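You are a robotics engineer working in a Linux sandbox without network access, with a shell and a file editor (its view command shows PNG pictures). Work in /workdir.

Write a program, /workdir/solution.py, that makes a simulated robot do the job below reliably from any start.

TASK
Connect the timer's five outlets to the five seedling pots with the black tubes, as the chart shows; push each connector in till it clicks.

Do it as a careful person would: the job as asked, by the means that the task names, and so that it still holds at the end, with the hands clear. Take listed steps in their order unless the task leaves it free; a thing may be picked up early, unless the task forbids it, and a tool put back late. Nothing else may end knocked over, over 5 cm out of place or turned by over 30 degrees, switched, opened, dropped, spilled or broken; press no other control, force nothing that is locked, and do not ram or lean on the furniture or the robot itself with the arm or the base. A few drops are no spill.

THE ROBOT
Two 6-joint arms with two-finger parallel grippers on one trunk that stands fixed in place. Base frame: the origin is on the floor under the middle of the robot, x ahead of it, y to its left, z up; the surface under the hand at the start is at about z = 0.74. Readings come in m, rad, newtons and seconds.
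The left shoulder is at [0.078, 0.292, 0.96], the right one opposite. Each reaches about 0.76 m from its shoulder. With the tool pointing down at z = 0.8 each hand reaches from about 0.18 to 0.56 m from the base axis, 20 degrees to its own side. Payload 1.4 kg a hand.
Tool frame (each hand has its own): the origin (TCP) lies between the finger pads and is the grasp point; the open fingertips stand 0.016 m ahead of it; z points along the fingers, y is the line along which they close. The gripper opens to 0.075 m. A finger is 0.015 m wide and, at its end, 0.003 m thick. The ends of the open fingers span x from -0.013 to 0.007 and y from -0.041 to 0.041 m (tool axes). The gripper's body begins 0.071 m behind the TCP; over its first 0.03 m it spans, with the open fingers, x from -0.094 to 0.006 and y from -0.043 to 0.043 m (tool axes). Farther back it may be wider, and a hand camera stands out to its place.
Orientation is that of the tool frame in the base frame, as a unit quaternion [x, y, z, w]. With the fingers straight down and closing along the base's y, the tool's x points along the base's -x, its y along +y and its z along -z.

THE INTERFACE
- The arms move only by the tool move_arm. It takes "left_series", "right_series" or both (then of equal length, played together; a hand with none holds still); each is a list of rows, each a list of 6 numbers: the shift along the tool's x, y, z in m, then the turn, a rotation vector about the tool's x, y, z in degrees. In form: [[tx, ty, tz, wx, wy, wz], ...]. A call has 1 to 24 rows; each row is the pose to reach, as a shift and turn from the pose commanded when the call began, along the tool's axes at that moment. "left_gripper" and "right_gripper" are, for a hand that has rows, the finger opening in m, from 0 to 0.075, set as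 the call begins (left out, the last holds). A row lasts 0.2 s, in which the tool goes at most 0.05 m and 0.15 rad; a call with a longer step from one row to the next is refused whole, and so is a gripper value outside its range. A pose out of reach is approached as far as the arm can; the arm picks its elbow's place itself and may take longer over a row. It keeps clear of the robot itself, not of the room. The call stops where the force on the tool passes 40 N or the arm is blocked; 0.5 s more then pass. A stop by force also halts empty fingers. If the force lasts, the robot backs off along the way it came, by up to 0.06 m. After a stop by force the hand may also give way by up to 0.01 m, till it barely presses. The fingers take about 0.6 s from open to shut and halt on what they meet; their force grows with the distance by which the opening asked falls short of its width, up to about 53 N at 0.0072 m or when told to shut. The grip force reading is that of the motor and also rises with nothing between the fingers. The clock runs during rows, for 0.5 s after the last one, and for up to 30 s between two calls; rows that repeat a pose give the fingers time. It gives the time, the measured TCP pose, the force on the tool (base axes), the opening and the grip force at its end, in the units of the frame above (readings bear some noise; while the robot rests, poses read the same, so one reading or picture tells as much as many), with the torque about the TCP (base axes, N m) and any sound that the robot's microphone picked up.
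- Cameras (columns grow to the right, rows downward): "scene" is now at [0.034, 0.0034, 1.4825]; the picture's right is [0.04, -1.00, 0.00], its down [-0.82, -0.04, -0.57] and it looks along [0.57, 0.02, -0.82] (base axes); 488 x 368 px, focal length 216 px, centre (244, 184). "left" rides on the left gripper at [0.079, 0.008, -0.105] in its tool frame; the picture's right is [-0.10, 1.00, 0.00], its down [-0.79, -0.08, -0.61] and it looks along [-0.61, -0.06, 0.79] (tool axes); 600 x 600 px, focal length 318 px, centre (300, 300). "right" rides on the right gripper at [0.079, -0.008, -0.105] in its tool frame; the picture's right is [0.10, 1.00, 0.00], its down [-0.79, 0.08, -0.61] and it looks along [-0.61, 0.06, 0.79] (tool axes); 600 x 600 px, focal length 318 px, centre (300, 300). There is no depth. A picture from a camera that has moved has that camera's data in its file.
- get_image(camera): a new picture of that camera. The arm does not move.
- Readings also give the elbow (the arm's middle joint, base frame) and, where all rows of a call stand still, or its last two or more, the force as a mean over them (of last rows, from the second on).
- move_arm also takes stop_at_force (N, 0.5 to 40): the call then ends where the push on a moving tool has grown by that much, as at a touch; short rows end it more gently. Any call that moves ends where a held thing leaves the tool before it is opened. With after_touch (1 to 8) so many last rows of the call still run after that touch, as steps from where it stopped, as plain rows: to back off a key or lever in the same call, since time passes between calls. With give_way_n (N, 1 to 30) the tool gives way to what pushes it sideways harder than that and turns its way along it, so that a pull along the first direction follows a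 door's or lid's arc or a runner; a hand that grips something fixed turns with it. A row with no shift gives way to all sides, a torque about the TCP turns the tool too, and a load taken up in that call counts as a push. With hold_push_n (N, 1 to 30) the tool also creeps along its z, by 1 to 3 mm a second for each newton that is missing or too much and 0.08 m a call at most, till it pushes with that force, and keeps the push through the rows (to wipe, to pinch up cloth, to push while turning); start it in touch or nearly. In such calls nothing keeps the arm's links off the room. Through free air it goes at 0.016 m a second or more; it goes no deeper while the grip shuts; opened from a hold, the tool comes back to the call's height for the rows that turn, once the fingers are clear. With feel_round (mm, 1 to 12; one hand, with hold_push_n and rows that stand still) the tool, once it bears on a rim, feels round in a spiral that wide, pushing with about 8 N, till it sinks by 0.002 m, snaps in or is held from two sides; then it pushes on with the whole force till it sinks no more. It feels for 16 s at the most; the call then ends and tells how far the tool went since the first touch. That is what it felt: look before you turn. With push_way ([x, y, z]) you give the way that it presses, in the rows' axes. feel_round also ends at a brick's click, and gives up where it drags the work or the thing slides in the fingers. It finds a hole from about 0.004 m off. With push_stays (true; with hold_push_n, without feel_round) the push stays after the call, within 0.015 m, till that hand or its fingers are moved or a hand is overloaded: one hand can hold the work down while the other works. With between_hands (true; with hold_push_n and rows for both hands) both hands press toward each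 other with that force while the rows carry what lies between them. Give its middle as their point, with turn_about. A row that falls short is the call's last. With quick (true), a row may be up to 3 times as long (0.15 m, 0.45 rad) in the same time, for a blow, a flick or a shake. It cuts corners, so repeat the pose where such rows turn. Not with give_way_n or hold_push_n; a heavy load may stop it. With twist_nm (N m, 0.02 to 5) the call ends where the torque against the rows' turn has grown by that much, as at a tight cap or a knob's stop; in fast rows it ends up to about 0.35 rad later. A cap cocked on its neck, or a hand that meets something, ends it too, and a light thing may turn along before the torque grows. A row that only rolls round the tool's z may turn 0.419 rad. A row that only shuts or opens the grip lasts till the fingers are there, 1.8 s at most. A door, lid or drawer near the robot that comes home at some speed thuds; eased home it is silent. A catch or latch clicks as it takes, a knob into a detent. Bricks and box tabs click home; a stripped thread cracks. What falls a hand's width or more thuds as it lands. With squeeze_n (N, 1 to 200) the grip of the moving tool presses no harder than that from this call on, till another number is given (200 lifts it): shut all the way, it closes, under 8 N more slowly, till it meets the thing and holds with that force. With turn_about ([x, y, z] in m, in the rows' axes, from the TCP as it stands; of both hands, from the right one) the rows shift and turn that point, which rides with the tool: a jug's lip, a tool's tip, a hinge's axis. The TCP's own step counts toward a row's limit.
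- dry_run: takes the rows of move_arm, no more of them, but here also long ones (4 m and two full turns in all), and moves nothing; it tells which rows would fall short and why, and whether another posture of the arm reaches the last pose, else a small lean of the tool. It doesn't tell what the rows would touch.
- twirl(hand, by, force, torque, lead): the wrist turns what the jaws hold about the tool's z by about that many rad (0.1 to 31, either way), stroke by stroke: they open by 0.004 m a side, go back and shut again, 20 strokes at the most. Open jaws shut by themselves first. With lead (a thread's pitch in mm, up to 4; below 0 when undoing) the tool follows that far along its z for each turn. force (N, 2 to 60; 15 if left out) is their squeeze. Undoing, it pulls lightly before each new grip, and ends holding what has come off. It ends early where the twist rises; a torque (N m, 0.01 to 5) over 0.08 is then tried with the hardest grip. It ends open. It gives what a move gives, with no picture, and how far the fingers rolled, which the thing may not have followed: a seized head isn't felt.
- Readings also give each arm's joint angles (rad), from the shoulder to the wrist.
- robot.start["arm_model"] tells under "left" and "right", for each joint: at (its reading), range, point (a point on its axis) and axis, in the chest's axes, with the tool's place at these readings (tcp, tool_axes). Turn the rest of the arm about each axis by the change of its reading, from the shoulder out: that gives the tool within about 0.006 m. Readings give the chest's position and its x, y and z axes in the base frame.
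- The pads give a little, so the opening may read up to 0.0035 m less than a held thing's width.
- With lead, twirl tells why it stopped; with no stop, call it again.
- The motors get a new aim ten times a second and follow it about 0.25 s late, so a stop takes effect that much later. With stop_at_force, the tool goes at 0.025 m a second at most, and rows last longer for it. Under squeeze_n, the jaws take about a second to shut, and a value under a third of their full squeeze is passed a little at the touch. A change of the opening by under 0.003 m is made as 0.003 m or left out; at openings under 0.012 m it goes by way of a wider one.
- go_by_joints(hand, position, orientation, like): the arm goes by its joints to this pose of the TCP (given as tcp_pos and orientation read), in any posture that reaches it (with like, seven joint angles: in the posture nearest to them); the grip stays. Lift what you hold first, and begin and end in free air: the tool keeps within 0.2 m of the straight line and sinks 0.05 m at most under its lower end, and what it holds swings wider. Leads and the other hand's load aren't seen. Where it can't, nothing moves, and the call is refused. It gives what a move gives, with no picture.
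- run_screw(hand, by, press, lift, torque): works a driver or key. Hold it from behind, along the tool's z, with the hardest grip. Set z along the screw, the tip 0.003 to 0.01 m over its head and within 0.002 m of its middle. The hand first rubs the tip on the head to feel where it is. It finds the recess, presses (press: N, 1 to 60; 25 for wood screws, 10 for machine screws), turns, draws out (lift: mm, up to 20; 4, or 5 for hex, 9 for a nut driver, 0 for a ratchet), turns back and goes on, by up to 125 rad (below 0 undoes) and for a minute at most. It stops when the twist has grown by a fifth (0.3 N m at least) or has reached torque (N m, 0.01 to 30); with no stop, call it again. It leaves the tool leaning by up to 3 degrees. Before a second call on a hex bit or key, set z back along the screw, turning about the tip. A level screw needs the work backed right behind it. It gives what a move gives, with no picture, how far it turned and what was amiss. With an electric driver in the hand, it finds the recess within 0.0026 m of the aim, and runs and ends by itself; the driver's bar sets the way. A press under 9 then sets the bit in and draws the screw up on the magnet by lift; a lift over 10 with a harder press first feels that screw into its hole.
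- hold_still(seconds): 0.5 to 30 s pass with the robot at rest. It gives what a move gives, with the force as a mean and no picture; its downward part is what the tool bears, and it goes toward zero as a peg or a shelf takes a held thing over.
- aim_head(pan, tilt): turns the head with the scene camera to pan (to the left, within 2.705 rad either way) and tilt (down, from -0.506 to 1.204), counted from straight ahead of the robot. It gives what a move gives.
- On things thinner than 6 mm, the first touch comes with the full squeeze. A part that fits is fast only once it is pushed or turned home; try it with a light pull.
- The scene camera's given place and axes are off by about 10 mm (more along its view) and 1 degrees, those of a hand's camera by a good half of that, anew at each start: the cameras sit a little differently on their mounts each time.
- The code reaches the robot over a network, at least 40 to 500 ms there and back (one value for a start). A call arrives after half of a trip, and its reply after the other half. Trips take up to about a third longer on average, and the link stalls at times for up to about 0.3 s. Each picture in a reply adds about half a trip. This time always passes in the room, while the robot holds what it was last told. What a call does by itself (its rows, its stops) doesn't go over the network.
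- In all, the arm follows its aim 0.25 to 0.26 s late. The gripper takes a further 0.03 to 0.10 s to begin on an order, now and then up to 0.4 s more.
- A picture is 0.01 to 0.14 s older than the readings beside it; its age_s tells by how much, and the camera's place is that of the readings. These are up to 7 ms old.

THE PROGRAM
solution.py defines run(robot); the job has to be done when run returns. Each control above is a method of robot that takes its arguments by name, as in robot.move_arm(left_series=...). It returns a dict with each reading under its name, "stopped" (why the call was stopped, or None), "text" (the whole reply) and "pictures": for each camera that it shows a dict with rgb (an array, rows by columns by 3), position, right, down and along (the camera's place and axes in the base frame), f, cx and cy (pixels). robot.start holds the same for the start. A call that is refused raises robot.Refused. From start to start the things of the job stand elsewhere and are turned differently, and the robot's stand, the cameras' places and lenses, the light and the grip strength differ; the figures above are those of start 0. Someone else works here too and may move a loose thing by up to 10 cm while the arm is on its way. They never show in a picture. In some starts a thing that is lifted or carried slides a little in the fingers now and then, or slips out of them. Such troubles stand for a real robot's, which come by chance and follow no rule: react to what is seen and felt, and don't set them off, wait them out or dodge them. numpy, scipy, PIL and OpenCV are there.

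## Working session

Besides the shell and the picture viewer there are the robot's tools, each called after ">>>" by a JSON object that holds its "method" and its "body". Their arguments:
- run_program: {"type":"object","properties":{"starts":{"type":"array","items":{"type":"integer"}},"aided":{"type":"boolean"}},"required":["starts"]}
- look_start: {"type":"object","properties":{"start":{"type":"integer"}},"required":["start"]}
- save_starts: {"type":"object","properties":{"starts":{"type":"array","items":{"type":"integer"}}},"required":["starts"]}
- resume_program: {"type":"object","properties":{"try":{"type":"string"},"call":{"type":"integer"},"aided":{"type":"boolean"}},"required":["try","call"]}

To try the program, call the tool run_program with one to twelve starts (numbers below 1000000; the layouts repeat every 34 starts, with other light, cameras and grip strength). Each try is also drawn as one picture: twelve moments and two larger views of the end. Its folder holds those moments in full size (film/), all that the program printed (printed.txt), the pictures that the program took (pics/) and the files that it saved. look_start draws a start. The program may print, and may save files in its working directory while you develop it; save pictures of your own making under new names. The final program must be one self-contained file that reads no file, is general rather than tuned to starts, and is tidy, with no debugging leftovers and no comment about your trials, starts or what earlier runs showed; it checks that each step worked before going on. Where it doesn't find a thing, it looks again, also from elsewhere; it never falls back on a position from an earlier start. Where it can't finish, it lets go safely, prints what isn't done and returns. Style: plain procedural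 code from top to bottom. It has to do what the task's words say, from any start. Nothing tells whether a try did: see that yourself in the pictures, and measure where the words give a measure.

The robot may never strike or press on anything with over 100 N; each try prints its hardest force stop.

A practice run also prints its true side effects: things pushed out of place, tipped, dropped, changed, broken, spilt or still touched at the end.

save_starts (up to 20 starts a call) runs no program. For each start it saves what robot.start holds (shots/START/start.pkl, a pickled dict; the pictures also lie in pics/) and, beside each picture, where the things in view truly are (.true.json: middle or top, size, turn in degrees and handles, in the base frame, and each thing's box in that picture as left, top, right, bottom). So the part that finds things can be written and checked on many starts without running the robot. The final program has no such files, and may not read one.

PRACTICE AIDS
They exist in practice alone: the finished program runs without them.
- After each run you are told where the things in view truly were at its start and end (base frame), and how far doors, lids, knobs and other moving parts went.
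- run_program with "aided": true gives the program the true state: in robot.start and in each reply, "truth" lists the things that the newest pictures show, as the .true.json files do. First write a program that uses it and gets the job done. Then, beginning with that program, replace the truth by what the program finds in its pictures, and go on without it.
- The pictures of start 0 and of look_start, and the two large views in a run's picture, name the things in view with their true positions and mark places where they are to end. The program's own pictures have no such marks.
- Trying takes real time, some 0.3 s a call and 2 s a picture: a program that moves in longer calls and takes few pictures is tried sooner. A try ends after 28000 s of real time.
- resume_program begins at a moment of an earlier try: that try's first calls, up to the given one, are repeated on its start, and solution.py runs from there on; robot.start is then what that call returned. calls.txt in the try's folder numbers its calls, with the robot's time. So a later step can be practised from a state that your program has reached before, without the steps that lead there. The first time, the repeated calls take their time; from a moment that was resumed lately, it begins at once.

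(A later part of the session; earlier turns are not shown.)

```bash
cd /workdir; ls; ls dev dev/p; wc -l dev/p/*.py; python3 dev/build.py; cat dev/p/10_head.py dev/p/20_arm.py
```

```text
dev
pics
runs
shots
solution.py
start0
tmp
dev:
anchor.py
ba.py
ba2.py
base.py
base2.py
build.py
draw.py
ed.py
fingers.py
fitboard.py
fitkin.py
fitkin2.py
kin.py
lg.sh
ortho.py
ov.py
p
p_v1
p_v2
p_v3
p_v4
p_v5
sfm.py
sm.py
stiff.py
vw.py
x_collect.py
x_dry.py
x_hang.py

dev/p:
10_head.py
20_arm.py
30_cal.py
40_see.py
50_chart.py
60_setup.py
70_plan.py
80_act.py
90_main.py
  118 dev/p/10_head.py
  177 dev/p/20_arm.py
  181 dev/p/30_cal.py
  135 dev/p/40_see.py
   84 dev/p/50_chart.py
   38 dev/p/60_setup.py
  163 dev/p/70_plan.py
  329 dev/p/80_act.py
  108 dev/p/90_main.py
 1333 total
1333 lines
"""Connect the drip timer's five outlets to the seedling pots as the chart shows.

The hand cameras are calibrated on the fingertips and on the board's ten holes, and the chart's words are matched
with the pots' labels. Then, line by line, a tube is drawn out of the heap by one end, lifted till it hangs and laid
afresh towards its pot. The held end goes into the outlet. The other end is picked up, pulled lightly to make sure
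that it belongs to the same tube, and goes into the pot's socket. A connector counts as plugged once it has clicked.

Lengths are in metres. A yaw of 0 points into the board (the base's +x).
"""
import itertools
from types import SimpleNamespace

import cv2
import numpy as np
from scipy.optimize import least_squares, linear_sum_assignment
from scipy.spatial.transform import Rotation
import pickle, os, traceback  #D
np.set_printoptions(precision=4, suppress=True, linewidth=220)  #D
LOG = open('log.txt', 'w') if 'runs' in os.getcwd() else None  #D
def note(*a): print(*a, file=LOG, flush=True)  #D
def mm(v): return (np.asarray(v) * 1000).round(1)  #D

SIDES = ('left', 'right')
OUTWARD = {'left': 1, 'right': -1}
OTHER = {'left': 'right', 'right': 'left'}
FORWARD, LEFT, UP = np.eye(3)

# The board, measured from the hole of outlet 3: outlets 1 to 5, then the pots' sockets from left to right.
HOLES = np.array([[0, 0.0362 * k, 0] for k in (2, 1, 0, -1, -2)]
                 + [[0, y, 0.032] for y in (0.2521, 0.1663, -0.1661, -0.2516, -0.3371)])
LABEL, LABEL_UP = np.array([0.012, 0, -0.0124]), np.array([0.582, 0, 0.813])  # the labels lean below the sockets
TABLE_Z = 0.74
OUTLET_HEIGHT = 0.035

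# A connector, along its axis from its middle: rings (station, radius) of the six-sided body and of the nipple.
BODY = ((-0.019, 0.0037), (-0.009, 0.007), (0.011, 0.007), (0.013, 0.0055))
NIPPLE = ((0.013, 0.0025), (0.0205, 0.0025), (0.023, 0.0018))
NOSE = 0.023
TAUT = 0.495  # from a plugged connector's tail to the hand that holds the tube's other end
HANGING = 0.515  # the hand's height over the table when the lower end of a hanging tube touches it
LYING_Z = TABLE_Z + 0.006

# The arms: the joints that exist, their stiffness (N m / rad) and how far friction lets them trail (rad).
JOINTS = [0, 1, 3, 4, 5, 6]
STIFFNESS = np.array([80.0, 80.0, 80.0, 10.0, 10.0, 10.0])
TRAIL = np.array([0.005, 0.012, 0.009, 0.009, 0.010, 0.008])
WRIST_HANGS = 3.17  # sum of the pitch joints at which the hand's weight swings through the wrist's backlash
WIDE = 0.075
FINGERTIP = np.array([0.0055, 0.0, 0.0157])  # the lowest corner of the fingers, in the tool frame
STAND = np.array([0.174, 0.475, 0.865])  # how far the robot's own stand reaches ahead, to the sides and up

# The gripper's shape in the tool frame: a finger's (z, front edge, thickness), and corners of the body and camera.
FINGER = ((0.016, -0.005, 0.003), (0.006, -0.013, 0.005), (-0.004, -0.022, 0.007), (-0.017, -0.033, 0.013),
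          (-0.031, -0.045, 0.021), (-0.047, -0.065, 0.03))
HAND = np.array([[x, side * y, z] for side in (-1, 1) for x, y, z in (
    (-0.1, 0.05, -0.057), (-0.05, 0.05, -0.065), (0.006, 0.05, -0.071), (-0.1, 0.05, -0.11), (0.03, 0.04, -0.17), (0.1, 0.025, -0.112))])

# Ways of taking hold, as (cost, twist from the connector's heading, tilt, lean). Only the firm ones serve for pushing.
TILT = 36.0
PLAIN_GRASP = SimpleNamespace(twist=0, tilt=TILT, lean=0)
FIRM_GRASPS = sorted((abs(twist) / 30 + abs(lean) / 10, twist, TILT, lean) for twist in (0, -15, 15, -30, 30) for lean in (0, -10, 10))
ANY_GRASPS = sorted((abs(twist) / 30 + abs(lean) / 14 + flip / 360 + (TILT - tilt) / 60, twist + flip, tilt, lean)
                    for twist in (0, -20, 20, -40, 40) for flip in (0, 180) for tilt in (TILT, 12.0) for lean in (0, -14, 14, -28, 28))

LIGHT_PUSH = 3.0  # newtons, while the nipple feels for its hole
SIGHT = 0.3  # how steeply the hand's camera looks down on a held nipple
SEARCH = 0.001 * np.array([0.7, 0.7, 0.7, 2.3, 3.4, 2.0, 0.0, -1.4, -2.8, -2.0, -0.3, 1.2])  # how far beside the hole the nipple strokes

# One arm's part of the calibration, and how uncertain each number is at first.
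OFFSETS, BACKLASH, LEAN, SHIFT = slice(0, 6), 6, slice(7, 9), slice(9, 12)
MOUNT_SHIFT, MOUNT_TURN, LOCAL = slice(12, 15), slice(15, 18), slice(18, 24)
ARM_SPREAD = np.repeat([0.04, 0.012, 0.015, 0.006, 0.012, 0.011, 0.0012, 0.003], [6, 1, 2, 3, 3, 3, 3, 3])
BOARD_SPREAD = np.array([0.025, 0.025, 0.002, 0.04])


class GiveUp(Exception):
    """The job cannot be carried on."""


# ---------------------------------------------------------------- geometry

def turn(vector):
    return cv2.Rodrigues(np.asarray(vector, float))[0]


def turn_vector(matrix):
    return Rotation.from_matrix(matrix).as_rotvec()


def wrap(degrees):
    return (degrees + 180) % 360 - 180


def heading(yaw):
    return np.array([np.cos(np.radians(yaw)), np.sin(np.radians(yaw)), 0.0])


def tool_axes(yaw, tilt, lean=0.0):
    """Fingers down, tilted forward along the heading and leaned about it."""
    return Rotation.from_euler('ZXY', [yaw, lean, 180 - tilt], degrees=True).as_matrix()


def difference(one, other):
    """How far two sightings of a connector lie apart, with a turn of 25 degrees counted as a centimetre."""
    return np.linalg.norm((one.centre - other.centre)[:2]) + 0.0004 * abs(wrap(one.yaw - other.yaw))


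def describe(job, c): return '(%.0f %.0f %.0f y%.0f c%.2f)' % (*(1000 * from_board(job, c.centre) + [0, 0, 29]), c.yaw, getattr(c, 'clutter', 0))  #D
def on_board(job, points, board=None):
    """Board coordinates to base coordinates."""
    board = job.cal[:4] if board is None else board
    return np.asarray(points) @ turn(UP * board[3]).T + board[:3]


def from_board(job, points):
    return (np.asarray(points) - job.cal[:3]) @ turn(UP * job.cal[3])


# ---------------------------------------------------------------- arms

def new_arm(start, side):
    model = start['arm_model'][side]
    axes = np.array(model['axis'])[JOINTS]
    first = 4 + len(ARM_SPREAD) * SIDES.index(side)
    return SimpleNamespace(
        side=side, part=slice(first, first + len(ARM_SPREAD)), chest=np.array(start['chest position']),
        axes=axes / np.linalg.norm(axes, axis=1)[:, None], points=np.array(model['point'])[JOINTS],
        zero=np.array(model['at'])[JOINTS], limits=np.array(model['range'])[JOINTS].T, tcp=np.array(model['tcp']),
        tool=Rotation.from_matrix(np.array(model['tool_axes']).T).as_matrix(),
        command=np.array(start[side + '_joint angles'])[JOINTS], lag=np.array([TRAIL, -TRAIL]))


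def kinematics(arm, q):
    """Nominal tool position, tool axes and Jacobian."""
    axes, points, rotation, origin = np.zeros((6, 3)), np.zeros((6, 3)), np.eye(3), arm.chest
    for j in range(6):
        axes[j], points[j] = rotation @ arm.axes[j], rotation @ arm.points[j] + origin
        rotation = rotation @ turn(arm.axes[j] * (q[j] - arm.zero[j]))
        origin = points[j] - rotation @ arm.points[j]
    tcp = rotation @ arm.tcp + origin
    return tcp, rotation @ arm.tool, np.vstack([np.cross(axes, tcp - points).T, axes.T])


def calibrated(arm, cal, q):
    """Where the tool really is when the joints read q."""
    c = cal[arm.part]
    actual = q + c[OFFSETS]
    actual[3] += c[BACKLASH] * np.tanh((WRIST_HANGS - q[1:4].sum()) / 0.05)
    tcp, axes, jacobian = kinematics(arm, actual)
    lean, shoulder = turn([*c[LEAN], 0]), arm.chest + arm.points[0]
    return shoulder + lean @ (tcp - shoulder) + c[SHIFT] + c[LOCAL][:3], turn(c[LOCAL][3:]) @ lean @ axes, jacobian


def joints(job, side):
    return np.array(job.reading[side + '_joint angles'])[JOINTS]


def hand_pose(job, side):
    """The tool's real pose now; the TCP reading is finer than the joint readings."""
    arm, q = job.arms[side], joints(job, side)
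    tcp, axes, _ = calibrated(arm, job.cal, q)
    return tcp + job.reading[side + '_tcp_pos'] - kinematics(arm, q)[0], axes


def solve(job, side, position, axes, q=None):
    """Joint readings for a real pose, within the limits and with the position first; also how far they miss it."""
    arm = job.arms[side]
    low, high = arm.limits + [[0.07], [-0.07]]
    low[2] = 0.45
    if q is None:
        wrist = position - 0.17 * axes[:, 2] - 0.04 * axes[:, 0] - arm.points[0]
        q = np.array([-np.arctan2(wrist[1], wrist[0]), 0.6, 1.7, 0.6, 1.57, 0.0])
    weight = np.repeat([1.0, 0.08], 3)
    for _ in range(40):
        tcp, tool, jacobian = calibrated(arm, job.cal, q)
        error = np.r_[position - tcp, turn_vector(axes @ tool.T)] * weight
        jacobian, free = jacobian * weight[:, None], np.ones(6, bool)
        for _ in range(2):
            step = np.linalg.solve((jacobian * free).T @ (jacobian * free) + 2e-5 * np.eye(6), error @ jacobian * free)
            free &= ~(((q <= low) & (step < 0)) | ((q >= high) & (step > 0)))
        if np.abs(step).max() < 1e-4:
            break
        q = np.clip(q + step * min(1.0, 0.4 / np.abs(step).max()), low, high)
    return q, np.linalg.norm(error)


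def play(job, paths, grip=None, speed=0.04):
    """Send commanded joint paths (one for each moving hand) as rows. Returns False if the robot stopped early."""
    poses = {}
    for side, path in paths.items():
        arm = job.arms[side]
        poses[side] = [(arm.command, *kinematics(arm, arm.command)[:2])]
        for q in path:
            last, tcp, tool = poses[side][-1]
            goal = kinematics(arm, q)
            count = int(max(np.linalg.norm(goal[0] - tcp) / speed, np.linalg.norm(turn_vector(tool.T @ goal[1])) / 0.13,
                            np.abs(q - last).max() / 0.2)) + 1
            poses[side] += [(k, *kinematics(arm, k)[:2]) for k in np.linspace(last, q, count + 1)[1:]]
    length = max(len(series) for series in poses.values())
    for first in range(0, length - 1, 24):
        call = {}
        for side, series in poses.items():
            series = (series + series[-1:] * length)[first:min(first + 25, length)]
            _, origin, frame = series[0]
            call[side + '_series'] = [[*map(float, (tcp - origin) @ frame),
                                       *map(float, np.degrees(turn_vector(frame.T @ tool)))] for _, tcp, tool in series[1:]]
            job.arms[side].command = series[-1][0]
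            if grip is not None:
                call[side + '_gripper'] = float(grip)
        job.reading = job.robot.move_arm(**call)
        job.heard += str(job.reading.get('heard', ''))
        odd = [l for l in job.reading['text'].split('\n') if not l.startswith(('left_', 'right_', 'chest', 'head', 'time_s', 'left joints', 'right joints', 'truth', 'stops so far'))]  #D
        job.calls += 1  #D
        if odd: note('   call', job.calls, 't', job.reading['time_s'], odd)  #D
        if job.reading['stopped'] or 'out of reach' in job.reading['text']:
            job.reading = job.robot.hold_still(seconds=1.0)
            job.calls += 1  #D
            for side in paths:
                job.arms[side].command = joints(job, side) - job.arms[side].lag.mean(0)
            return False
    return True


def line_to(job, side, waypoints, speed=0.04):
    """Joint readings along straight lines through real poses. A wide swing goes the way round that the joints allow."""
    q, path = joints(job, side), []
    position, axes = hand_pose(job, side)
    for goal, goal_axes in waypoints:
        swing = turn_vector(goal_axes @ axes.T)
        first, last = q, solve(job, side, goal, goal_axes)[0] if np.linalg.norm(swing) > 1.7 else None
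        count = int(max(np.linalg.norm(goal - position) / (0.95 * speed), np.linalg.norm(swing) / 0.12)) + 1
        for k in np.arange(1, count + 1) / count:
            between = turn(k * swing) @ axes if last is None else calibrated(job.arms[side], job.cal, first + k * (last - first))[1]
            q, _ = solve(job, side, position + k * (goal - position), between, q)
            path.append(q)
        position, axes = goal, goal_axes
    return path


def lead(job, side, path):
    """Commands that bring the joints to these readings in spite of sag and friction, and the way each joint last goes."""
    arm, q = job.arms[side], joints(job, side)
    lag, way, commands = q - arm.command, np.zeros(6), []
    lag = np.clip(lag, arm.lag.min(0) - 0.005, arm.lag.max(0) + 0.005)
    for goal in path:
        moves = np.abs(goal - q) > 0.003
        way = np.where(moves, np.sign(goal - q), way)
        lag = np.where(moves, np.where(way > 0, arm.lag[1], arm.lag[0]), lag)
        q = np.where(moves, goal, q)
        commands.append(goal - lag)
    return commands, way


def move(job, routes, grip=None, speed=0.04, free=True, rest=0):
    """Move hands through real poses. In free air the joints' lag is learned from where they come to rest."""
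    led = {side: lead(job, side, line_to(job, side, route, speed)) for side, route in routes.items()}
    done = play(job, {side: path + path[-1:] * rest for side, (path, _) in led.items()}, grip, min(0.047, 1.5 * speed))
    for side, (_, way) in led.items() if done and free else ():
        arm = job.arms[side]
        surprise = joints(job, side) - arm.command - np.where(way > 0, arm.lag[1], arm.lag[0])
        note('   moved', side, 'call', job.calls, 't', job.reading['time_s'], 'err', mm(hand_pose(job, side)[0] - routes[side][-1][0]), 'surprise', mm(surprise).round(0), way.astype(int))  #D
        if np.abs(surprise).max() > 0.04:
            note('   ASTRAY', side, mm(surprise).round(0), 'call', job.calls)  #D
            arm.command = joints(job, side) - arm.lag.mean(0)
            move(job, {side: routes[side][-1:]}, free=False, rest=rest)
        else:
            arm.lag += np.clip(surprise, -0.015, 0.015) * np.abs(way) * np.array([0.25 - 0.1 * way, 0.25 + 0.1 * way])
    return done


def steer(job, side, position, axes):
    """A short step that also makes up for what the last one missed."""
    now = solve(job, side, *hand_pose(job, side), joints(job, side))[0]
    return play(job, {side: [job.arms[side].command + solve(job, side, position, axes, now)[0] - now]}, speed=0.025)


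def set_grip(job, side, opening):
    play(job, {side: [job.arms[side].command] * 3}, opening)
    return job.reading[side + '_opening']


def transit(job, side, position, axes, height=0.88):
    """Waypoints up to a clear height, across and down to a pose."""
    here, here_axes = hand_pose(job, side)
    if np.linalg.norm((position - here)[:2]) < 0.03:
        return [(position, axes)]
    route = [(np.r_[here[:2], height], here_axes)] if here[2] < height - 0.01 else []
    route += [(np.r_[position[:2], height], axes)] if position[2] < height - 0.01 else []
    return route + [(position, axes)]


def parking(job, side):
    return transit(job, side, np.array([0.27, 0.48 * OUTWARD[side], 1.02]), tool_axes(0, 10), 0.95)
```

```bash
cd /workdir; cat dev/p/70_plan.py
```

```text
# ---------------------------------------------------------------- choosing what to do

def collides(job, position, axes, opening, margin=0.004):
    """Whether the gripper at this pose would touch the table, the board, a plugged connector or the robot's stand."""
    fingers = [[x, side * (opening / 2 + thickness), z] for z, front, thickness in FINGER for x in (0.006, front) for side in (-1, 1)]
    points = position + np.vstack([fingers, HAND]) @ axes.T
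    x, y, z = from_board(job, points).T
    top = np.where((np.abs(y + 0.045) < 0.355) & (x > -margin), np.where(x > 0.015, 0.105, 0.046), -1.0)
    for hole in HOLES[list(job.plugged)]:
        top = np.where((x > -0.05) & (np.abs(y - hole[1]) < 0.012), np.maximum(top, hole[2] + 0.01), top)
    return np.any(z < top) or np.any(z[len(fingers):] < 0.012 - OUTLET_HEIGHT) or np.any(np.all(np.abs(points) < STAND + margin, axis=1))


def reaches(job, side, position, axes):
    return solve(job, side, position, axes)[1] < 0.002


def grasp_pose(connector, grasp):
    """The fingertips stand on the table beside the connector, a little behind its middle."""
    yaw = connector.yaw + grasp.twist
    axes = tool_axes(yaw, grasp.tilt, grasp.lean)
    drop = 0.0062 - 0.006 * abs(np.sin(np.radians(grasp.lean)))
    return connector.centre - 0.006 * heading(connector.yaw) - drop * UP - axes @ FINGERTIP, axes


def hanging_pose(job, side, place, lift=0.0):
    """The hand's pose from which the tube hangs over a place, with its lower end this far above the table."""
    x, y, _ = place - job.arms[side].chest - job.arms[side].points[1]
    yaw = np.degrees(np.arctan2(y, x))
    return np.r_[place[:2], TABLE_Z + HANGING + lift] + 0.03 * heading(yaw), tool_axes(yaw, 105)


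def attempts(job, place, radius):
    """The grasps that have been tried near a place."""
    return [grasp for where, grasp in job.tried if np.linalg.norm(where - place) < radius]


def find_grasp(job, connector, sides, styles):
    """The best of these ways of taking hold that one of the hands can make, and that has not often failed here."""
    options = []
    for side in sides:
        awkward = np.clip(-OUTWARD[side] * (connector.centre[1] / 0.3 + 0.5 * heading(connector.yaw)[1]), -0.3, 2)
        earlier = [grasp.style for grasp in attempts(job, connector.centre, 0.015) if grasp.side == side]
        for style in styles if sum(style in styles for style in earlier) < 3 or styles is ANY_GRASPS else ():
            cost, twist, tilt, lean = style
            options.append(SimpleNamespace(
                side=side, style=style, twist=twist, tilt=tilt, lean=lean, firm=style in FIRM_GRASPS,
                opening=0.026 + 0.0002 * abs(wrap(2 * twist) / 2) - 0.0001 * abs(lean),
                cost=cost + awkward + len(earlier) + 1.5 * earlier.count(style)))
    for grasp in sorted(options, key=lambda option: option.cost):
        position, axes = grasp_pose(connector, grasp)
        if not collides(job, position, axes, grasp.opening) and reaches(job, grasp.side, position, axes):
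            return grasp
    return None


def hand_for(job, hole, toward):
    """The hand that plugs a hole: the one on this side (1 for left, -1 for right), unless it would have to stretch its elbow."""
    side = 'left' if toward > 0 else 'right'
    position, axes = on_board(job, HOLES[hole] + [-0.02, 0, 0.005]), tool_axes(np.degrees(job.cal[3]), TILT)
    bend = {hand: solve(job, hand, position, axes)[0][2] for hand in SIDES}
    return side if bend[side] >= min(0.85, bend[OTHER[side]]) else OTHER[side]


def plan_lines(job, sockets):
    """The lines in their order: inner sockets before outer ones, and first those whose outlet needs the far hand."""
    lines = []
    for outlet, socket in enumerate(sockets):
        way = int(np.sign(HOLES[socket, 1]))
        lines.append(SimpleNamespace(outlet=outlet, socket=socket, way=way, side=hand_for(job, outlet, way), patience=0))
    return sorted(lines, key=lambda line: (OUTWARD[line.side] == line.way, -line.way, abs(HOLES[line.socket, 1])))


def nearer_hand(connector):
    """The hand on the side to which a connector points."""
    return 'left' if heading(connector.yaw)[1] > 0 else 'right'


def lacks_mate(job, connector):
    """Whether no other connector is seen a tube's length behind this one."""
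    spans = [connector.centre - other.centre for other in job.free]
    return not any(0.44 < np.linalg.norm(span) < 0.525 and span @ heading(connector.yaw) > 0.35 for span in spans)


def choose_end(job, lines):
    """The connector with which to start one of these lines, and the grasp for it.

    Those come first that would be hard to get at later: near the board, near the table's edge, or in front of the socket.
    Before them all comes one whose tube may hang over the edge, and would slide off once the others are moved.
    """
    options = [(np.inf, None, None)]
    for connector in job.free:
        side = nearer_hand(connector)
        grasp = (find_grasp(job, connector, [side], FIRM_GRASPS) or find_grasp(job, connector, [side], ANY_GRASPS)
                 or find_grasp(job, connector, [OTHER[side]], ANY_GRASPS))
        if grasp:
            x, y, _ = from_board(job, connector.centre)
            delay = 0 if lines[0].side == side else 2.5 if any(line.side == side for line in lines) else 5
            cost = (delay - 8 * abs(x + 0.14) + 3 * OUTWARD[side] * y + 2.5 * connector.clutter + 0.4 * grasp.cost
                    + 0.5 * (not grasp.firm) + 1.5 * (grasp.side != side) + 0.8 * len(attempts(job, connector.centre, 0.03)))
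            options.append((cost - 6 * (len(job.free) < 2 * len(lines) and lacks_mate(job, connector)), connector, grasp))
    return min(options, key=lambda option: option[0])[1:]


def new_spot(job, centre, yaw):
    """A place for a connector on the table, at a cost for what lay there at the last survey."""
    spot = SimpleNamespace(centre=np.r_[centre[:2], LYING_Z], yaw=yaw, axes=connector_axes(yaw))
    view = job.above['left' if from_board(job, centre)[1] > 0 else 'right']
    spot.cost = 10 - 10 * sample(view, view.bare, spot, np.linspace(-0.025, 0.025, 9), np.linspace(-0.022, 0.022, 9))
    spot.cost += 20 * max(STAND[0] + 0.09 - centre[0], 0) + 0.5 * len(attempts(job, spot.centre, 0.02))
    return spot


def choose_landing(job, side, outlet, way):
    """Where the lower end of the hanging tube will lie once the upper one is in an outlet, and its foot, where it is set down.

    The foot keeps away from anything dark, such as a gap in the table, in which the nipple would catch.
    """
    spots = []
    for x, farther in itertools.product(np.arange(-0.155, -0.1, 0.015), np.arange(-0.06, 0.05, 0.02)):
        spot = new_spot(job, on_board(job, HOLES[outlet] + [x, way * 0.38, 0]), 75 * way)
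        spot.foot = spot.centre + farther * way * LEFT
        spot.cost += sum(0.7 * new_spot(job, spot.foot + aside * LEFT, 0).cost for aside in (-0.025, 0.025))
        spot.cost += 8 * abs(x + 0.13) - 15 * farther + 60 * solve(job, side, *hanging_pose(job, side, spot.foot, 0.03))[1]
        spots.append(spot)
    return min(spots, key=lambda spot: spot.cost)


def choose_spot(job, side, taker, pivot, length, longest):
    """A clear place for the held connector, with its tube drawn out from a pivot, where the taker's hand can get it.

    Returns the spot and the hand's pose for laying it there.
    """
    (tcp, tool), lying, spots = job.holds[side].pose, job.holds[side].lying, []
    bearing = np.degrees(np.arctan2(*(hand_pose(job, side)[0] - pivot)[1::-1]))
    for reach, yaw in itertools.product(np.arange(length - 0.2, longest, 0.02), range(-180, 180, 2)):
        centre = pivot + reach * heading(yaw)
        x, y, _ = from_board(job, centre)
        if -0.22 < x < -0.05 and -0.54 < y < 0.48:
            spots.append(new_spot(job, centre, yaw))
            spots[-1].cost += max(10 * (length - reach), 3 * (reach - length)) + 0.02 * abs(wrap(yaw - bearing)) + 3 * abs(x + 0.12)
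    fallback = None
    for spot in sorted(spots, key=lambda spot: spot.cost)[:250]:
        swing = turn(UP * np.radians(spot.yaw - lying.yaw))
        position, axes = spot.centre + swing @ (tcp - lying.centre), swing @ tool
        if not collides(job, position, axes, 0.03) and reaches(job, side, position, axes):
            fallback = fallback or (spot, position, axes)
            if find_grasp(job, spot, [taker], FIRM_GRASPS[:9]):
                return spot, position, axes
    return fallback or (lying, tcp, tool)


def likeliest_mate(job, line):
    """The free connector that lies near where a line's loose end is expected and was not there before, if there is one."""
    def cost(connector):
        novelty = min([0.03] + [difference(connector, old) for old in line.strangers])
        return difference(connector, line.expected) - 3 * novelty + 0.02 * len(attempts(job, connector.centre, 0.01))

    candidates = [c for c in job.free if np.linalg.norm(c.centre - on_board(job, HOLES[line.outlet])) < TAUT + 0.03]
    note('   mate', describe(job, line.expected), sorted((round(float(cost(c)), 3), describe(job, c)) for c in candidates)[:3])  #D
    return min((c for c in candidates if cost(c) < 0.08), key=cost, default=None)
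```

```bash
cd /workdir; cat dev/p/80_act.py
```

```text
# ---------------------------------------------------------------- taking hold

def holding(job, side):
    """Whether a hand still has the connector that it took."""
    if side in job.holds and job.reading[side + '_opening'] < 0.009:
        job.loose = SimpleNamespace(centre=hand_pose(job, side)[0], yaw=job.holds.pop(side).lying.yaw)
        note('   LOST', side)  #D
    return side in job.holds


def make_room(job, side, place):
    """Move the other hand outward if it is over the place where this hand is to work."""
    other = OTHER[side]
    position, axes = hand_pose(job, other)
    short = 0.24 - (position[1] - place[1]) * OUTWARD[other]
    if short > 0.02:
        move(job, {other: [(position + short * OUTWARD[other] * LEFT, axes)]})


def survey(job, look):
    """Look down on the table with both hands: which connectors are still plugged in, and which lie free."""
    move(job, {side: overhead(job, side, look) for side in SIDES}, WIDE, rest=1)
    job.above = {side: register(job, take_picture(job, side)) for side in SIDES}
    for side, view in job.above.items():
        corner = on_board(job, [-0.02, 0.15 + 0.24 * OUTWARD[side], LYING_Z - job.cal[2]])
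        table = rectify(view, view.rgb, corner, -0.004 * FORWARD, -0.004 * LEFT, (60, 75))
        if table.any(2).mean() > 0.3:
            view.arm.gray = np.median(table[table.any(2)], axis=0)
        classify(view)
    note('   seated', {hole: [round(seated(job, view, hole), 2) for view in job.above.values()] for hole in job.plugged})  #D
    for line in job.lines:
        for hole in job.plugged & {line.outlet, line.socket}:
            if look % 4 == 0 and max(seated(job, view, hole) for view in job.above.values()) < 0.3:
                job.plugged.remove(hole)
                line.patience = 0
    job.free = merge([c for view in job.above.values() for c in find_connectors(job, view)])
    note('SURVEY', len(job.free), 't', job.reading['time_s'], 'plugged', job.plugged, [describe(job, c) for c in job.free])  #D


def pick(job, connector, grasp):
    """Close in on a connector with the hand's camera and shut the fingers on it. Returns it as last seen, or None."""
    side, target = grasp.side, connector
    note('PICK', describe(job, connector), side, grasp.twist, grasp.tilt, grasp.lean, 'call', job.calls)  #D
    make_room(job, side, connector.centre)
    for _ in range(3):
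        position, axes = grasp_pose(connector, grasp)
        if collides(job, position, axes, grasp.opening, 0.001):
            return None
        move(job, {side: transit(job, side, position + 0.075 * UP, axes)}, grasp.opening, rest=1)
        sightings = find_connectors(job, register(job, take_picture(job, side)), connector)
        sightings = [c for c in sightings if min(job.free, key=lambda old: difference(old, c)) is target]
        seen = min(sightings, key=lambda c: difference(c, connector), default=None)
        note('   hover', seen and (describe(job, seen), mm(seen.centre - connector.centre), round(seen.score, 2)), 'call', job.calls)  #D
        if seen is None or difference(seen, connector) > 0.045:
            return None
        settled, connector = difference(seen, connector) < 0.015, seen
        if settled:
            break
    position, axes = grasp_pose(connector, grasp)
    if np.linalg.norm(hand_pose(job, side)[0] - position - 0.075 * UP) > 0.03:
        return None
    if not move(job, {side: [(position + 0.025 * UP, axes)]}, speed=0.02, free=False):
        return None
    for height in (0.016, 0.009, 0.003, -0.002):
        if hand_pose(job, side)[0][2] > position[2] + height + 0.022 or not steer(job, side, position + height * UP, axes):
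            return None
    opening = set_grip(job, side, 0.0)
    note('   grip', opening, 'at', mm((hand_pose(job, side)[0] - position) @ connector_axes(connector.yaw)))  #D
    return connector if opening > 0.009 else None


def inspect(hold, view):
    """Find the held nipple's tip in the tool frame; it is None if the connector does not sit well enough for pushing.

    A tail that stands high was lifted by its tube while the nose lay on the table.
    """
    position, axes = grasp_pose(SimpleNamespace(centre=np.zeros(3), yaw=0.0), PLAIN_GRASP)
    centre = hold.ahead * FORWARD - position
    (aside, above), score = find_root(view, view.tcp + view.tool @ (centre @ axes), view.tool @ axes.T)
    note('   held ahead', mm(hold.ahead), 'aside', mm(aside), 'above', mm(above), 'score', round(score, 2), 'call', view.call)  #D
    rise = min(above, 0.0015 - above)
    sound = score > 0.45 and abs(aside) < 0.0019 and -0.0041 < above < 0.0045 and abs(hold.ahead) < 0.006
    hold.tip, hold.droop = (centre + [NOSE, 0, rise]) @ axes if sound else None, np.degrees((above - rise) / (2 * NOSE))


def let_go(job, side, opening=0.03):
    job.holds.pop(side, None)
    set_grip(job, side, opening)
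    position, axes = hand_pose(job, side)
    away = -0.025 if from_board(job, position)[0] > -0.05 else 0.0
    move(job, {side: [(position + [away, 0, 0.035], axes), (position + [away, 0, 0.07], axes)]}, speed=0.025, free=False)


def take(job, connector, grasp):
    """Pick a connector up. Its hold has a tip only if it is fit for pushing home. Returns whether it is held."""
    side, lying = grasp.side, pick(job, connector, grasp)
    job.tried.append((connector.centre, grasp))
    if lying is None:
        let_go(job, side)
        return False
    job.free = [c for c in job.free if c is not connector]
    tcp, tool = pose = hand_pose(job, side)
    ahead = (grasp_pose(lying, grasp)[0] - tcp) @ heading(lying.yaw)
    hold = job.holds[side] = SimpleNamespace(lying=lying, pose=pose, ahead=ahead, tip=None)
    move(job, {side: [(tcp + 0.025 * UP, tool)]}, speed=0.02, free=False, rest=1)
    if holding(job, side) and grasp.firm and job.reading[side + '_opening'] < 0.0138:
        inspect(hold, placed(take_picture(job, side), job.cal))
    return holding(job, side)


def lay_down(job, side, taker, pivot, length, longest):
    """Lay the held connector where the taker's hand can get it well, with its tube drawn out from a pivot."""
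    here, here_axes = hand_pose(job, side)
    spot, position, axes = choose_spot(job, side, taker, pivot, length, longest)
    note('   lay down at', describe(job, spot))  #D
    make_room(job, side, position)
    height = max(here[2], 0.83 if np.linalg.norm(position - here) > 0.08 else 0.78)
    clear = min(here[0], job.cal[0] - 0.06)
    move(job, {side: [(np.r_[here[:2], max(here[2], 0.78)], here_axes), (np.r_[clear, here[1], height], here_axes),
                      (np.r_[position[:2], height], axes), (position + 0.001 * UP, axes)]}, speed=0.025, free=False)
    if holding(job, side):
        job.loose = spot
    let_go(job, side)


def lay_aside(job, side):
    """Pull the held end of a loose tube some way on, into the open, and lay it down."""
    taker = nearer_hand(job.holds[side].lying)
    lay_down(job, side, taker, hand_pose(job, side)[0] - 0.5 * OUTWARD[taker] * LEFT, 0.53, 0.75)


def draw_out(job, side):
    """Draw the held tube lengthwise from among the others, and lift it till it hangs. Returns whether it is still held."""
    (here, axes), out = hand_pose(job, side), OUTWARD[side]
    x, y = np.clip(here[0], 0.25, job.cal[0] - 0.07), out * max(0.55 + out * job.cal[1], out * here[1] + 0.05)
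    over_plugs = any(out * (HOLES[hole, 1] - from_board(job, here)[1]) > -0.03 for hole in job.plugged)
    first, height = (np.r_[x, here[1] - 0.01 * out, 0.855], 0.86) if over_plugs else (np.r_[x, here[1] + 0.05 * out, 0.8], 0.81)
    route = [(first, axes), (np.r_[x, y, height], tool_axes(90 * out, TILT)), hanging_pose(job, side, np.array([x, y + 0.03 * out, 0]), 0.04)]
    return move(job, {side: route}, speed=0.03, free=False) and holding(job, side)


def pay_out(job, side, foot, hole):
    """Set the lower end of the hanging tube down, and bring the held end in an arc about it in front of a hole."""
    (top, top_axes), (goal, goal_axes) = hanging_pose(job, side, foot), waiting_pose(job, side, hole)
    make_room(job, side, min(foot, goal, key=lambda place: OUTWARD[side] * place[1]))
    here, here_axes = hand_pose(job, side)
    lift = 0.08 if np.linalg.norm(top - here) > 0.35 else 0.04
    route = [(here + (lift - 0.04) * UP, here_axes), hanging_pose(job, side, foot, lift)]
    for k in np.linspace(0, 1, 7):
        chord = top + k * (goal - top) - foot
        length = (1 - k) * np.linalg.norm(top - foot) + k * np.linalg.norm(goal - foot) - 0.05 * np.sin(np.pi * k)
        route.append((foot + chord * length / np.linalg.norm(chord), turn(k * turn_vector(goal_axes @ top_axes.T)) @ top_axes))
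    return move(job, {side: route}, speed=0.03, free=False) and holding(job, side)


def tethered(job, side, anchor, way):
    """Draw the held connector lightly away from a plugged one: if both belong to one tube, that holds the hand back."""
    hold, tail, yaw = job.holds[side], on_board(job, HOLES[anchor] - 0.03 * FORWARD), 98 * way
    direction = 0.995 * heading(yaw) + 0.1 * UP
    axes = turn(UP * np.radians(yaw - hold.lying.yaw)) @ hold.pose[1]
    route = [(np.r_[hold.pose[0][:2], 0.82], hold.pose[1])] + [(tail + (TAUT + extra) * direction, axes) for extra in (-0.05, 0.035)]
    move(job, {side: route}, speed=0.02, free=False, rest=1)
    reached = np.linalg.norm(hand_pose(job, side)[0] - tail)
    note('   TETHER', mm(reached), job.reading[side + '_wrist_force'], job.reading[side + '_opening'])  #D
    move(job, {side: [(tail + (TAUT - 0.085) * direction, axes)]}, speed=0.03, free=False)
    return holding(job, side) and abs(reached - TAUT) < 0.018


# ---------------------------------------------------------------- plugging in

def nose_place(job, side, hole):
    """Where the held nipple's tip is, measured from a hole."""
    tcp, tool = hand_pose(job, side)
    return from_board(job, tcp + tool @ job.holds[side].tip) - HOLES[hole]


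def nose_pose(job, side, hole, *place):
    """The hand's pose that puts the held nipple's tip at this place, square to the board."""
    axes = tool_axes(np.degrees(job.cal[3]), TILT + job.holds[side].droop)
    return on_board(job, HOLES[hole] + place) - axes @ job.holds[side].tip, axes


def nose_jacobian(job, side):
    jacobian = kinematics(job.arms[side], joints(job, side))[2]
    jacobian[:3] += np.cross(jacobian[3:].T, hand_pose(job, side)[1] @ job.holds[side].tip).T
    return jacobian


def relax(job, side):
    play(job, {side: [joints(job, side) - job.arms[side].lag.mean(0)]})


def slide(job, side, hole, places, push):
    """Lead the nipple's tip through places while it bears on the board with a push (N)."""
    arm, q, path = job.arms[side], joints(job, side), []
    load = push @ nose_jacobian(job, side)[:3] / STIFFNESS
    for place in places:
        last, q = q, solve(job, side, *nose_pose(job, side, hole, *place), q)[0]
        path.append(q + load - arm.lag.mean(0) + np.tanh((q - last) / 0.002) * (arm.lag[0] - arm.lag[1]) / 2)
    return play(job, {side: path}, speed=0.025)


def seek(job, side, hole, lift):
    """Stroke up and down over the hole with a light push, a little more to the side each time, till the nipple is caught."""
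    if not move(job, {side: [nose_pose(job, side, hole, x, 0, lift - SIGHT * x) for x in (-0.022, -0.012)]}, speed=0.02, free=False):
        return False
    if not move(job, {side: [nose_pose(job, side, hole, 0.001, 0, lift)]}, speed=0.005, free=False):
        return False
    play(job, {side: [job.arms[side].command + LIGHT_PUSH * nose_jacobian(job, side)[0] / STIFFNESS] * 2}, speed=0.015)
    places, drag, sideways = [nose_place(job, side, hole)], 0.75, 0.0
    level = lift - SIGHT * places[0][0]
    way = 1 if places[0][2] < level else -1
    note('   touch', mm(places[0]), 'level', mm(level))  #D
    for aside in SEARCH * OUTWARD[side]:
        if places[-1][0] > min(0.004 + places[0][0], 0.01) + 0.002 or abs(places[-1][2] - level) > 0.009:
            return False
        goal = np.array([places[-1][0], aside, level + 0.0033 * way])
        path = np.linspace(places[-1], goal, 10)
        path[1:-1] += 0.0025 * np.array([[0, np.cos(k * np.pi / 2), np.sin(k * np.pi / 2)] for k in range(8)])
        if not slide(job, side, hole, path, np.array([LIGHT_PUSH, sideways, drag * way])):
            return False
        places.append(nose_place(job, side, hole))
        note('   stroke', mm(goal[1:]), 'drag', round(drag, 1), 'side', round(sideways, 1), '->', mm(places[-1]))  #D
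        if len(places) > 2 and drag > 2.2 and abs(places[-1][2] - places[-2][2]) < 0.003:
            return np.abs(places[-1][1:] - [0, level]).max() < 0.0055
        drag = np.clip(drag + 280 * way * (goal[2] - places[-1][2]), 0, 2.6)
        sideways, way = np.clip(sideways + 120 * (aside - places[-1][1]), -1.2, 1.2), -way
    return False


def one_newton(job, side):
    """How far the joints' command has to lie beyond their place for each newton that the nose pushes into the board."""
    jacobian = nose_jacobian(job, side)
    return np.linalg.solve(jacobian, np.r_[0.0006 * FORWARD, 0, 0, 0]) + jacobian[0] / STIFFNESS


def push_home(job, side, hole):
    """Push firmly, rocking the connector about its tip, and harder as long as it is on its way in. Returns whether it clicked."""
    start, jacobian, newton = nose_place(job, side, hole), nose_jacobian(job, side), one_newton(job, side)
    rest = solve(job, side, *nose_pose(job, side, hole, *start), joints(job, side))[0] - job.arms[side].lag.mean(0)
    rocking = [np.linalg.solve(jacobian, 0.05 * np.array([0, 0, 0, 0, np.cos(a), np.sin(a)])) for a in np.arange(6) * np.pi / 3]

    def push(force):
        path = [rest + force * newton + rock for rock in rocking] + [rest + force * newton, rest + 4 * newton]
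        done = play(job, {side: path}, speed=0.03)
        note('   push', force, mm(nose_place(job, side, hole) - start), job.heard, job.reading[side + '_opening'], done)  #D
        return done, nose_place(job, side, hole) - start

    job.heard = ''
    for force in (16, 19, 24):
        done, shift = push(force)
        if 'snap' in job.heard:
            if not done or shift[0] < 0.0065:
                push(16)  # it has clicked, but may stand a little short of home
            return True
        if not done or np.linalg.norm(shift[1:]) > 0.005 or not 0.0017 < shift[0] < 0.012:
            break
    return False


def waiting_pose(job, side, hole):
    return nose_pose(job, side, hole, -0.04, -0.032 * OUTWARD[side], 0.85 - job.cal[2] - HOLES[hole, 2])


def carry(job, side, hole):
    """Bring the held connector in front of a hole. The hand goes near the board before it turns, so that the tube's bow sweeps less."""
    (here, here_axes), (place, axes) = hand_pose(job, side), waiting_pose(job, side, hole)
    make_room(job, side, place)
    route = [(np.r_[min(here[0], place[0]), here[1], max(here[2], 0.85)], here_axes),
             (np.r_[place[0] - 0.01, 0.75 * here[1] + 0.25 * place[1], place[2]], here_axes), (place, axes)]
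    return move(job, {side: route}, speed=0.03) and holding(job, side)


def insert(job, side, hole):
    """Push the held connector into the hole before which it waits, and let go of it. Returns whether it clicked."""
    note('INSERT', side, hole, 't', job.reading['time_s'], 'call', job.calls)  #D
    hold = job.holds[side]
    for beside, lift in ((0.021, 0.0), (0.025, -0.0025), (0.019, 0.0025), (0.023, 0.0)):
        route = [nose_pose(job, side, hole, -0.025, -(beside + extra) * OUTWARD[side], 0.013) for extra in (0.009, 0)]
        if not move(job, {side: route}, speed=0.03, rest=1) or not holding(job, side):
            return False
        view = register(job, take_picture(job, side))
        inspect(hold, view)
        if hold.tip is None:
            return False
        if hole in view.holes:
            clicked = seek(job, side, hole, lift) and push_home(job, side, hole)
            relax(job, side)
            if clicked:
                job.plugged.add(hole)
                let_go(job, side, 0.025)
                return True
            if not holding(job, side):
                return False
            move(job, {side: [nose_pose(job, side, hole, -0.022, *nose_place(job, side, hole)[1:])]}, speed=0.01, free=False)
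    return False


def unplug(job, side, hole):
    """Take hold of a plugged connector and pull it out. Returns whether it is free and held."""
    def plugged_pose(drop=0.0):
        connector = SimpleNamespace(centre=on_board(job, HOLES[hole] + [-0.014, 0, -drop]), yaw=np.degrees(job.cal[3]))
        return connector, grasp_pose(connector, PLAIN_GRASP)

    note('UNPLUG', side, hole, 'call', job.calls)  #D
    position, axes = plugged_pose()[1]
    make_room(job, side, position)
    move(job, {side: transit(job, side, position + [-0.025, 0, 0.05], axes)}, 0.025, rest=1)
    register(job, take_picture(job, side))
    position, axes = plugged_pose()[1]
    arrived = move(job, {side: [(position + [-0.012, 0, 0.022], axes)]}, speed=0.02, free=False)
    arrived = arrived and all(steer(job, side, position + height * np.array([-0.4, 0, 1]), axes) for height in (0.012, 0.005, 0.001, 0))
    if arrived and set_grip(job, side, 0.0) > 0.009:
        note('   grip', job.reading[side + '_opening'], 'at', mm(hand_pose(job, side)[0] - position))  #D
        lying, pose = plugged_pose(job.cal[2] + HOLES[hole, 2] - LYING_Z)
        ahead, tip = (position - hand_pose(job, side)[0])[0], (on_board(job, HOLES[hole] + 0.009 * FORWARD) - position) @ axes
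        job.holds[side] = SimpleNamespace(lying=lying, pose=pose, ahead=ahead, tip=tip, droop=0.0)
        rest, newton = joints(job, side) - job.arms[side].lag.mean(0), one_newton(job, side)
        for force in (10, 16, 22, 28):
            play(job, {side: [rest - force * newton] * 2}, speed=0.02)
            note('   pull', force, mm(nose_place(job, side, hole)), job.reading[side + '_opening'])  #D
            if nose_place(job, side, hole)[0] < -0.003 and holding(job, side):
                job.plugged.remove(hole)
                return move(job, {side: [(position + [-0.045, 0, 0.02], axes)]}, speed=0.02, free=False) and holding(job, side)
        relax(job, side)
    let_go(job, side, 0.025)
    return False
```

```bash
cd /workdir; cat dev/p/90_main.py; cat tmp/pair.py
```

```text
# ---------------------------------------------------------------- the job

def lay_line(job, side, lines):
    """Draw the held tube out, lay it afresh on top of the others, and plug the held end into the outlet of one of these lines."""
    line = next((line for line in lines if line.side == side), None)
    outlet, way = (line.outlet, line.way) if line else (2, OUTWARD[side])
    spot = choose_landing(job, side, outlet, way)
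    note('LAND', side, outlet, describe(job, spot), mm(from_board(job, spot.foot)[1]), bool(line))  #D
    if draw_out(job, side) and pay_out(job, side, spot.foot, outlet) and line and insert(job, side, outlet):
        line.expected, line.strangers, line.patience = spot, job.free, 5
    elif holding(job, side):
        lay_down(job, side, 'right' if way > 0 else 'left', spot.centre, 0.49, 0.53)


def start_line(job, lines):
    """Begin one of these lines with a loose tube. Returns whether there was a connector to try."""
    connector, grasp = choose_end(job, lines)
    if connector is not None and take(job, connector, grasp):
        hold = job.holds[grasp.side]
        if hold.tip is not None and grasp.side == nearer_hand(hold.lying):
            lay_line(job, grasp.side, lines)
        else:
            lay_aside(job, grasp.side)
    return connector is not None


def finish_line(job, line):
    """Plug the loose end of a line's tube into its socket. Returns whether there was a connector to try."""
    mate, taker = likeliest_mate(job, line), hand_for(job, line.socket, line.way)
    grasp = mate and (find_grasp(job, mate, [taker], FIRM_GRASPS) or find_grasp(job, mate, SIDES, ANY_GRASPS))
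    line.patience -= 1 if grasp else 2
    if not grasp or not take(job, mate, grasp):
        return bool(grasp)
    side = grasp.side
    if side == taker and job.holds[side].tip is not None:
        if tethered(job, side, line.outlet, line.way):
            line.strangers = job.free
            if carry(job, side, line.socket) and insert(job, side, line.socket):
                return True
        elif holding(job, side):
            lay_aside(job, side)
            line.strangers, line.patience = line.strangers + [job.loose], line.patience - 2
            return True
    if holding(job, side):
        lay_down(job, side, taker, on_board(job, HOLES[line.outlet] - 0.13 * FORWARD), 0.38, 0.41)
    line.expected = job.loose
    return True


def restart_line(job, line):
    """The loose end of a line's tube is lost or can't be used: pull the other end out, and lay the tube afresh."""
    hole = line.outlet if line.outlet in job.plugged else line.socket
    side = hand_for(job, hole, line.way)
    if unplug(job, side, hole):
        lay_line(job, side, [line])
    elif holding(job, side):
        lay_aside(job, side)
    return hole not in job.plugged or line.patience > 0


def plugged_ends(job, line):
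    return len(job.plugged & {line.outlet, line.socket})


def connect_all(job):
    """Look, take the next step, and look again, till all lines are seen to be plugged in at both ends."""
    fruitless = 0
    for _ in range(45):
        survey(job, fruitless)
        begun = [line for line in job.lines if plugged_ends(job, line) == 1]
        waiting = [line for line in job.lines if plugged_ends(job, line) == 0]
        if not begun and not waiting:
            return
        if job.reading['time_s'] > MAXTIME: raise GiveUp('time')  #D
        if begun and begun[0].outlet in FORCE: FORCE.remove(begun[0].outlet); begun[0].patience = 0  #D
        if begun:
            acted = finish_line(job, begun[0]) if begun[0].patience > 0 else restart_line(job, begun[0])
        else:
            acted = start_line(job, waiting)
        fruitless = 0 if acted else fruitless + 1
        if fruitless > 4:
            raise GiveUp('no further connector could be found and grasped')
    raise GiveUp('too many attempts have failed')


def run(robot):
    job = new_job(robot)
    try:
        move(job, {side: parking(job, side) for side in SIDES}, WIDE)
        job.cal[:4] = find_board(job)
        views = []
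        for side in SIDES:
            views += calibrate_hand(job, side)
            move(job, {side: parking(job, side)})
        job.lines = plan_lines(job, read_chart(job, views))
        note('LINES', [(l.outlet, l.socket, l.side) for l in job.lines], job.cal[:4])  #D
        connect_all(job)
        print('All five outlets are connected as the chart shows.')
    except (GiveUp, robot.Refused) as reason:
        done = {line.outlet for line in job.lines if plugged_ends(job, line) == 2}
        print('Not connected: outlet', ', '.join(str(k + 1) for k in range(5) if k not in done), '-', reason)
        for side in list(job.holds):
            lay_aside(job, side)
    except Exception:  #D
        note(traceback.format_exc()); print(traceback.format_exc()[-600:])  #D
    print('plugged', len(job.plugged), 'time', job.reading['time_s'])  #D
    move(job, {side: parking(job, side) for side in SIDES}, WIDE)
MAXTIME = 1200; FORCE = {0, 1, 4} if os.getcwd().endswith('start1') else set()  #D
import sys; sys.path.insert(0,'/workdir/tmp'); sys.path.insert(0,'/workdir/dev')
from lay import *
from draw import *
from scipy.optimize import linear_sum_assignment as lsa
rng=np.random.default_rng(0); D=[]
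def conns(s):
    T,L=layout(s); out=[]; k=-1
    for o in L:
        if o['name']=='drip tube': k+=1
        elif o['name']=='tube connector': out.append(NS(centre=np.array(o['centre']),yaw=o['yaw']+90,tube=k))
    return out
def misfit(a,b):
    span=a.centre-b.centre; chord=np.degrees(np.arctan2(span[1],span[0]))
    return np.linalg.norm(span),S.wrap(a.yaw-chord),S.wrap(b.yaw+180-chord)
for s in range(34):
    C=conns(s)
    for a in C:
        for b in C:
            if a.tube==b.tube and a.centre[1]>b.centre[1]: D.append(misfit(a,b))
D=np.array(D); print(np.percentile(np.c_[D,D[:,1]+D[:,2]],[1,5,25,50,75,95,99],axis=0).round(3))
for trial in range(3):
  bad=[]
  for s in range(34):
    C=[c for c in conns(s) if 0.72<c.centre[2]<0.76]
    for c in C: c.centre=c.centre+rng.normal(0,0.003,3)*[1,1,0]; c.yaw+=rng.normal(0,2)
    A=[c for c in C if S.heading(c.yaw)[1]>0]; B=[c for c in C if S.heading(c.yaw)[1]<=0]
    def cost(a,b):
        l,da,db=misfit(a,b); return np.log1p(((l-0.507)/0.006)**2)+np.log1p((da/7)**2)+np.log1p((db/7)**2)
    r,c=lsa(np.array([[cost(a,b) for b in B] for a in A]))
    w=[(i,j) for i,j in zip(r,c) if A[i].tube!=B[j].tube]
    if w: bad.append((s,len(w),len(C)))
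  print(bad)
for s in range(34):
    C=conns(s); 
    bx=[o for o in layout(s)[1] if 'timer' in o['name']]
    print(s,len(C),[round(1000*x) for x in sorted(c.centre[0] for c in C)[:2]],round(1000*max(c.centre[0] for c in C)),end='; ')
```

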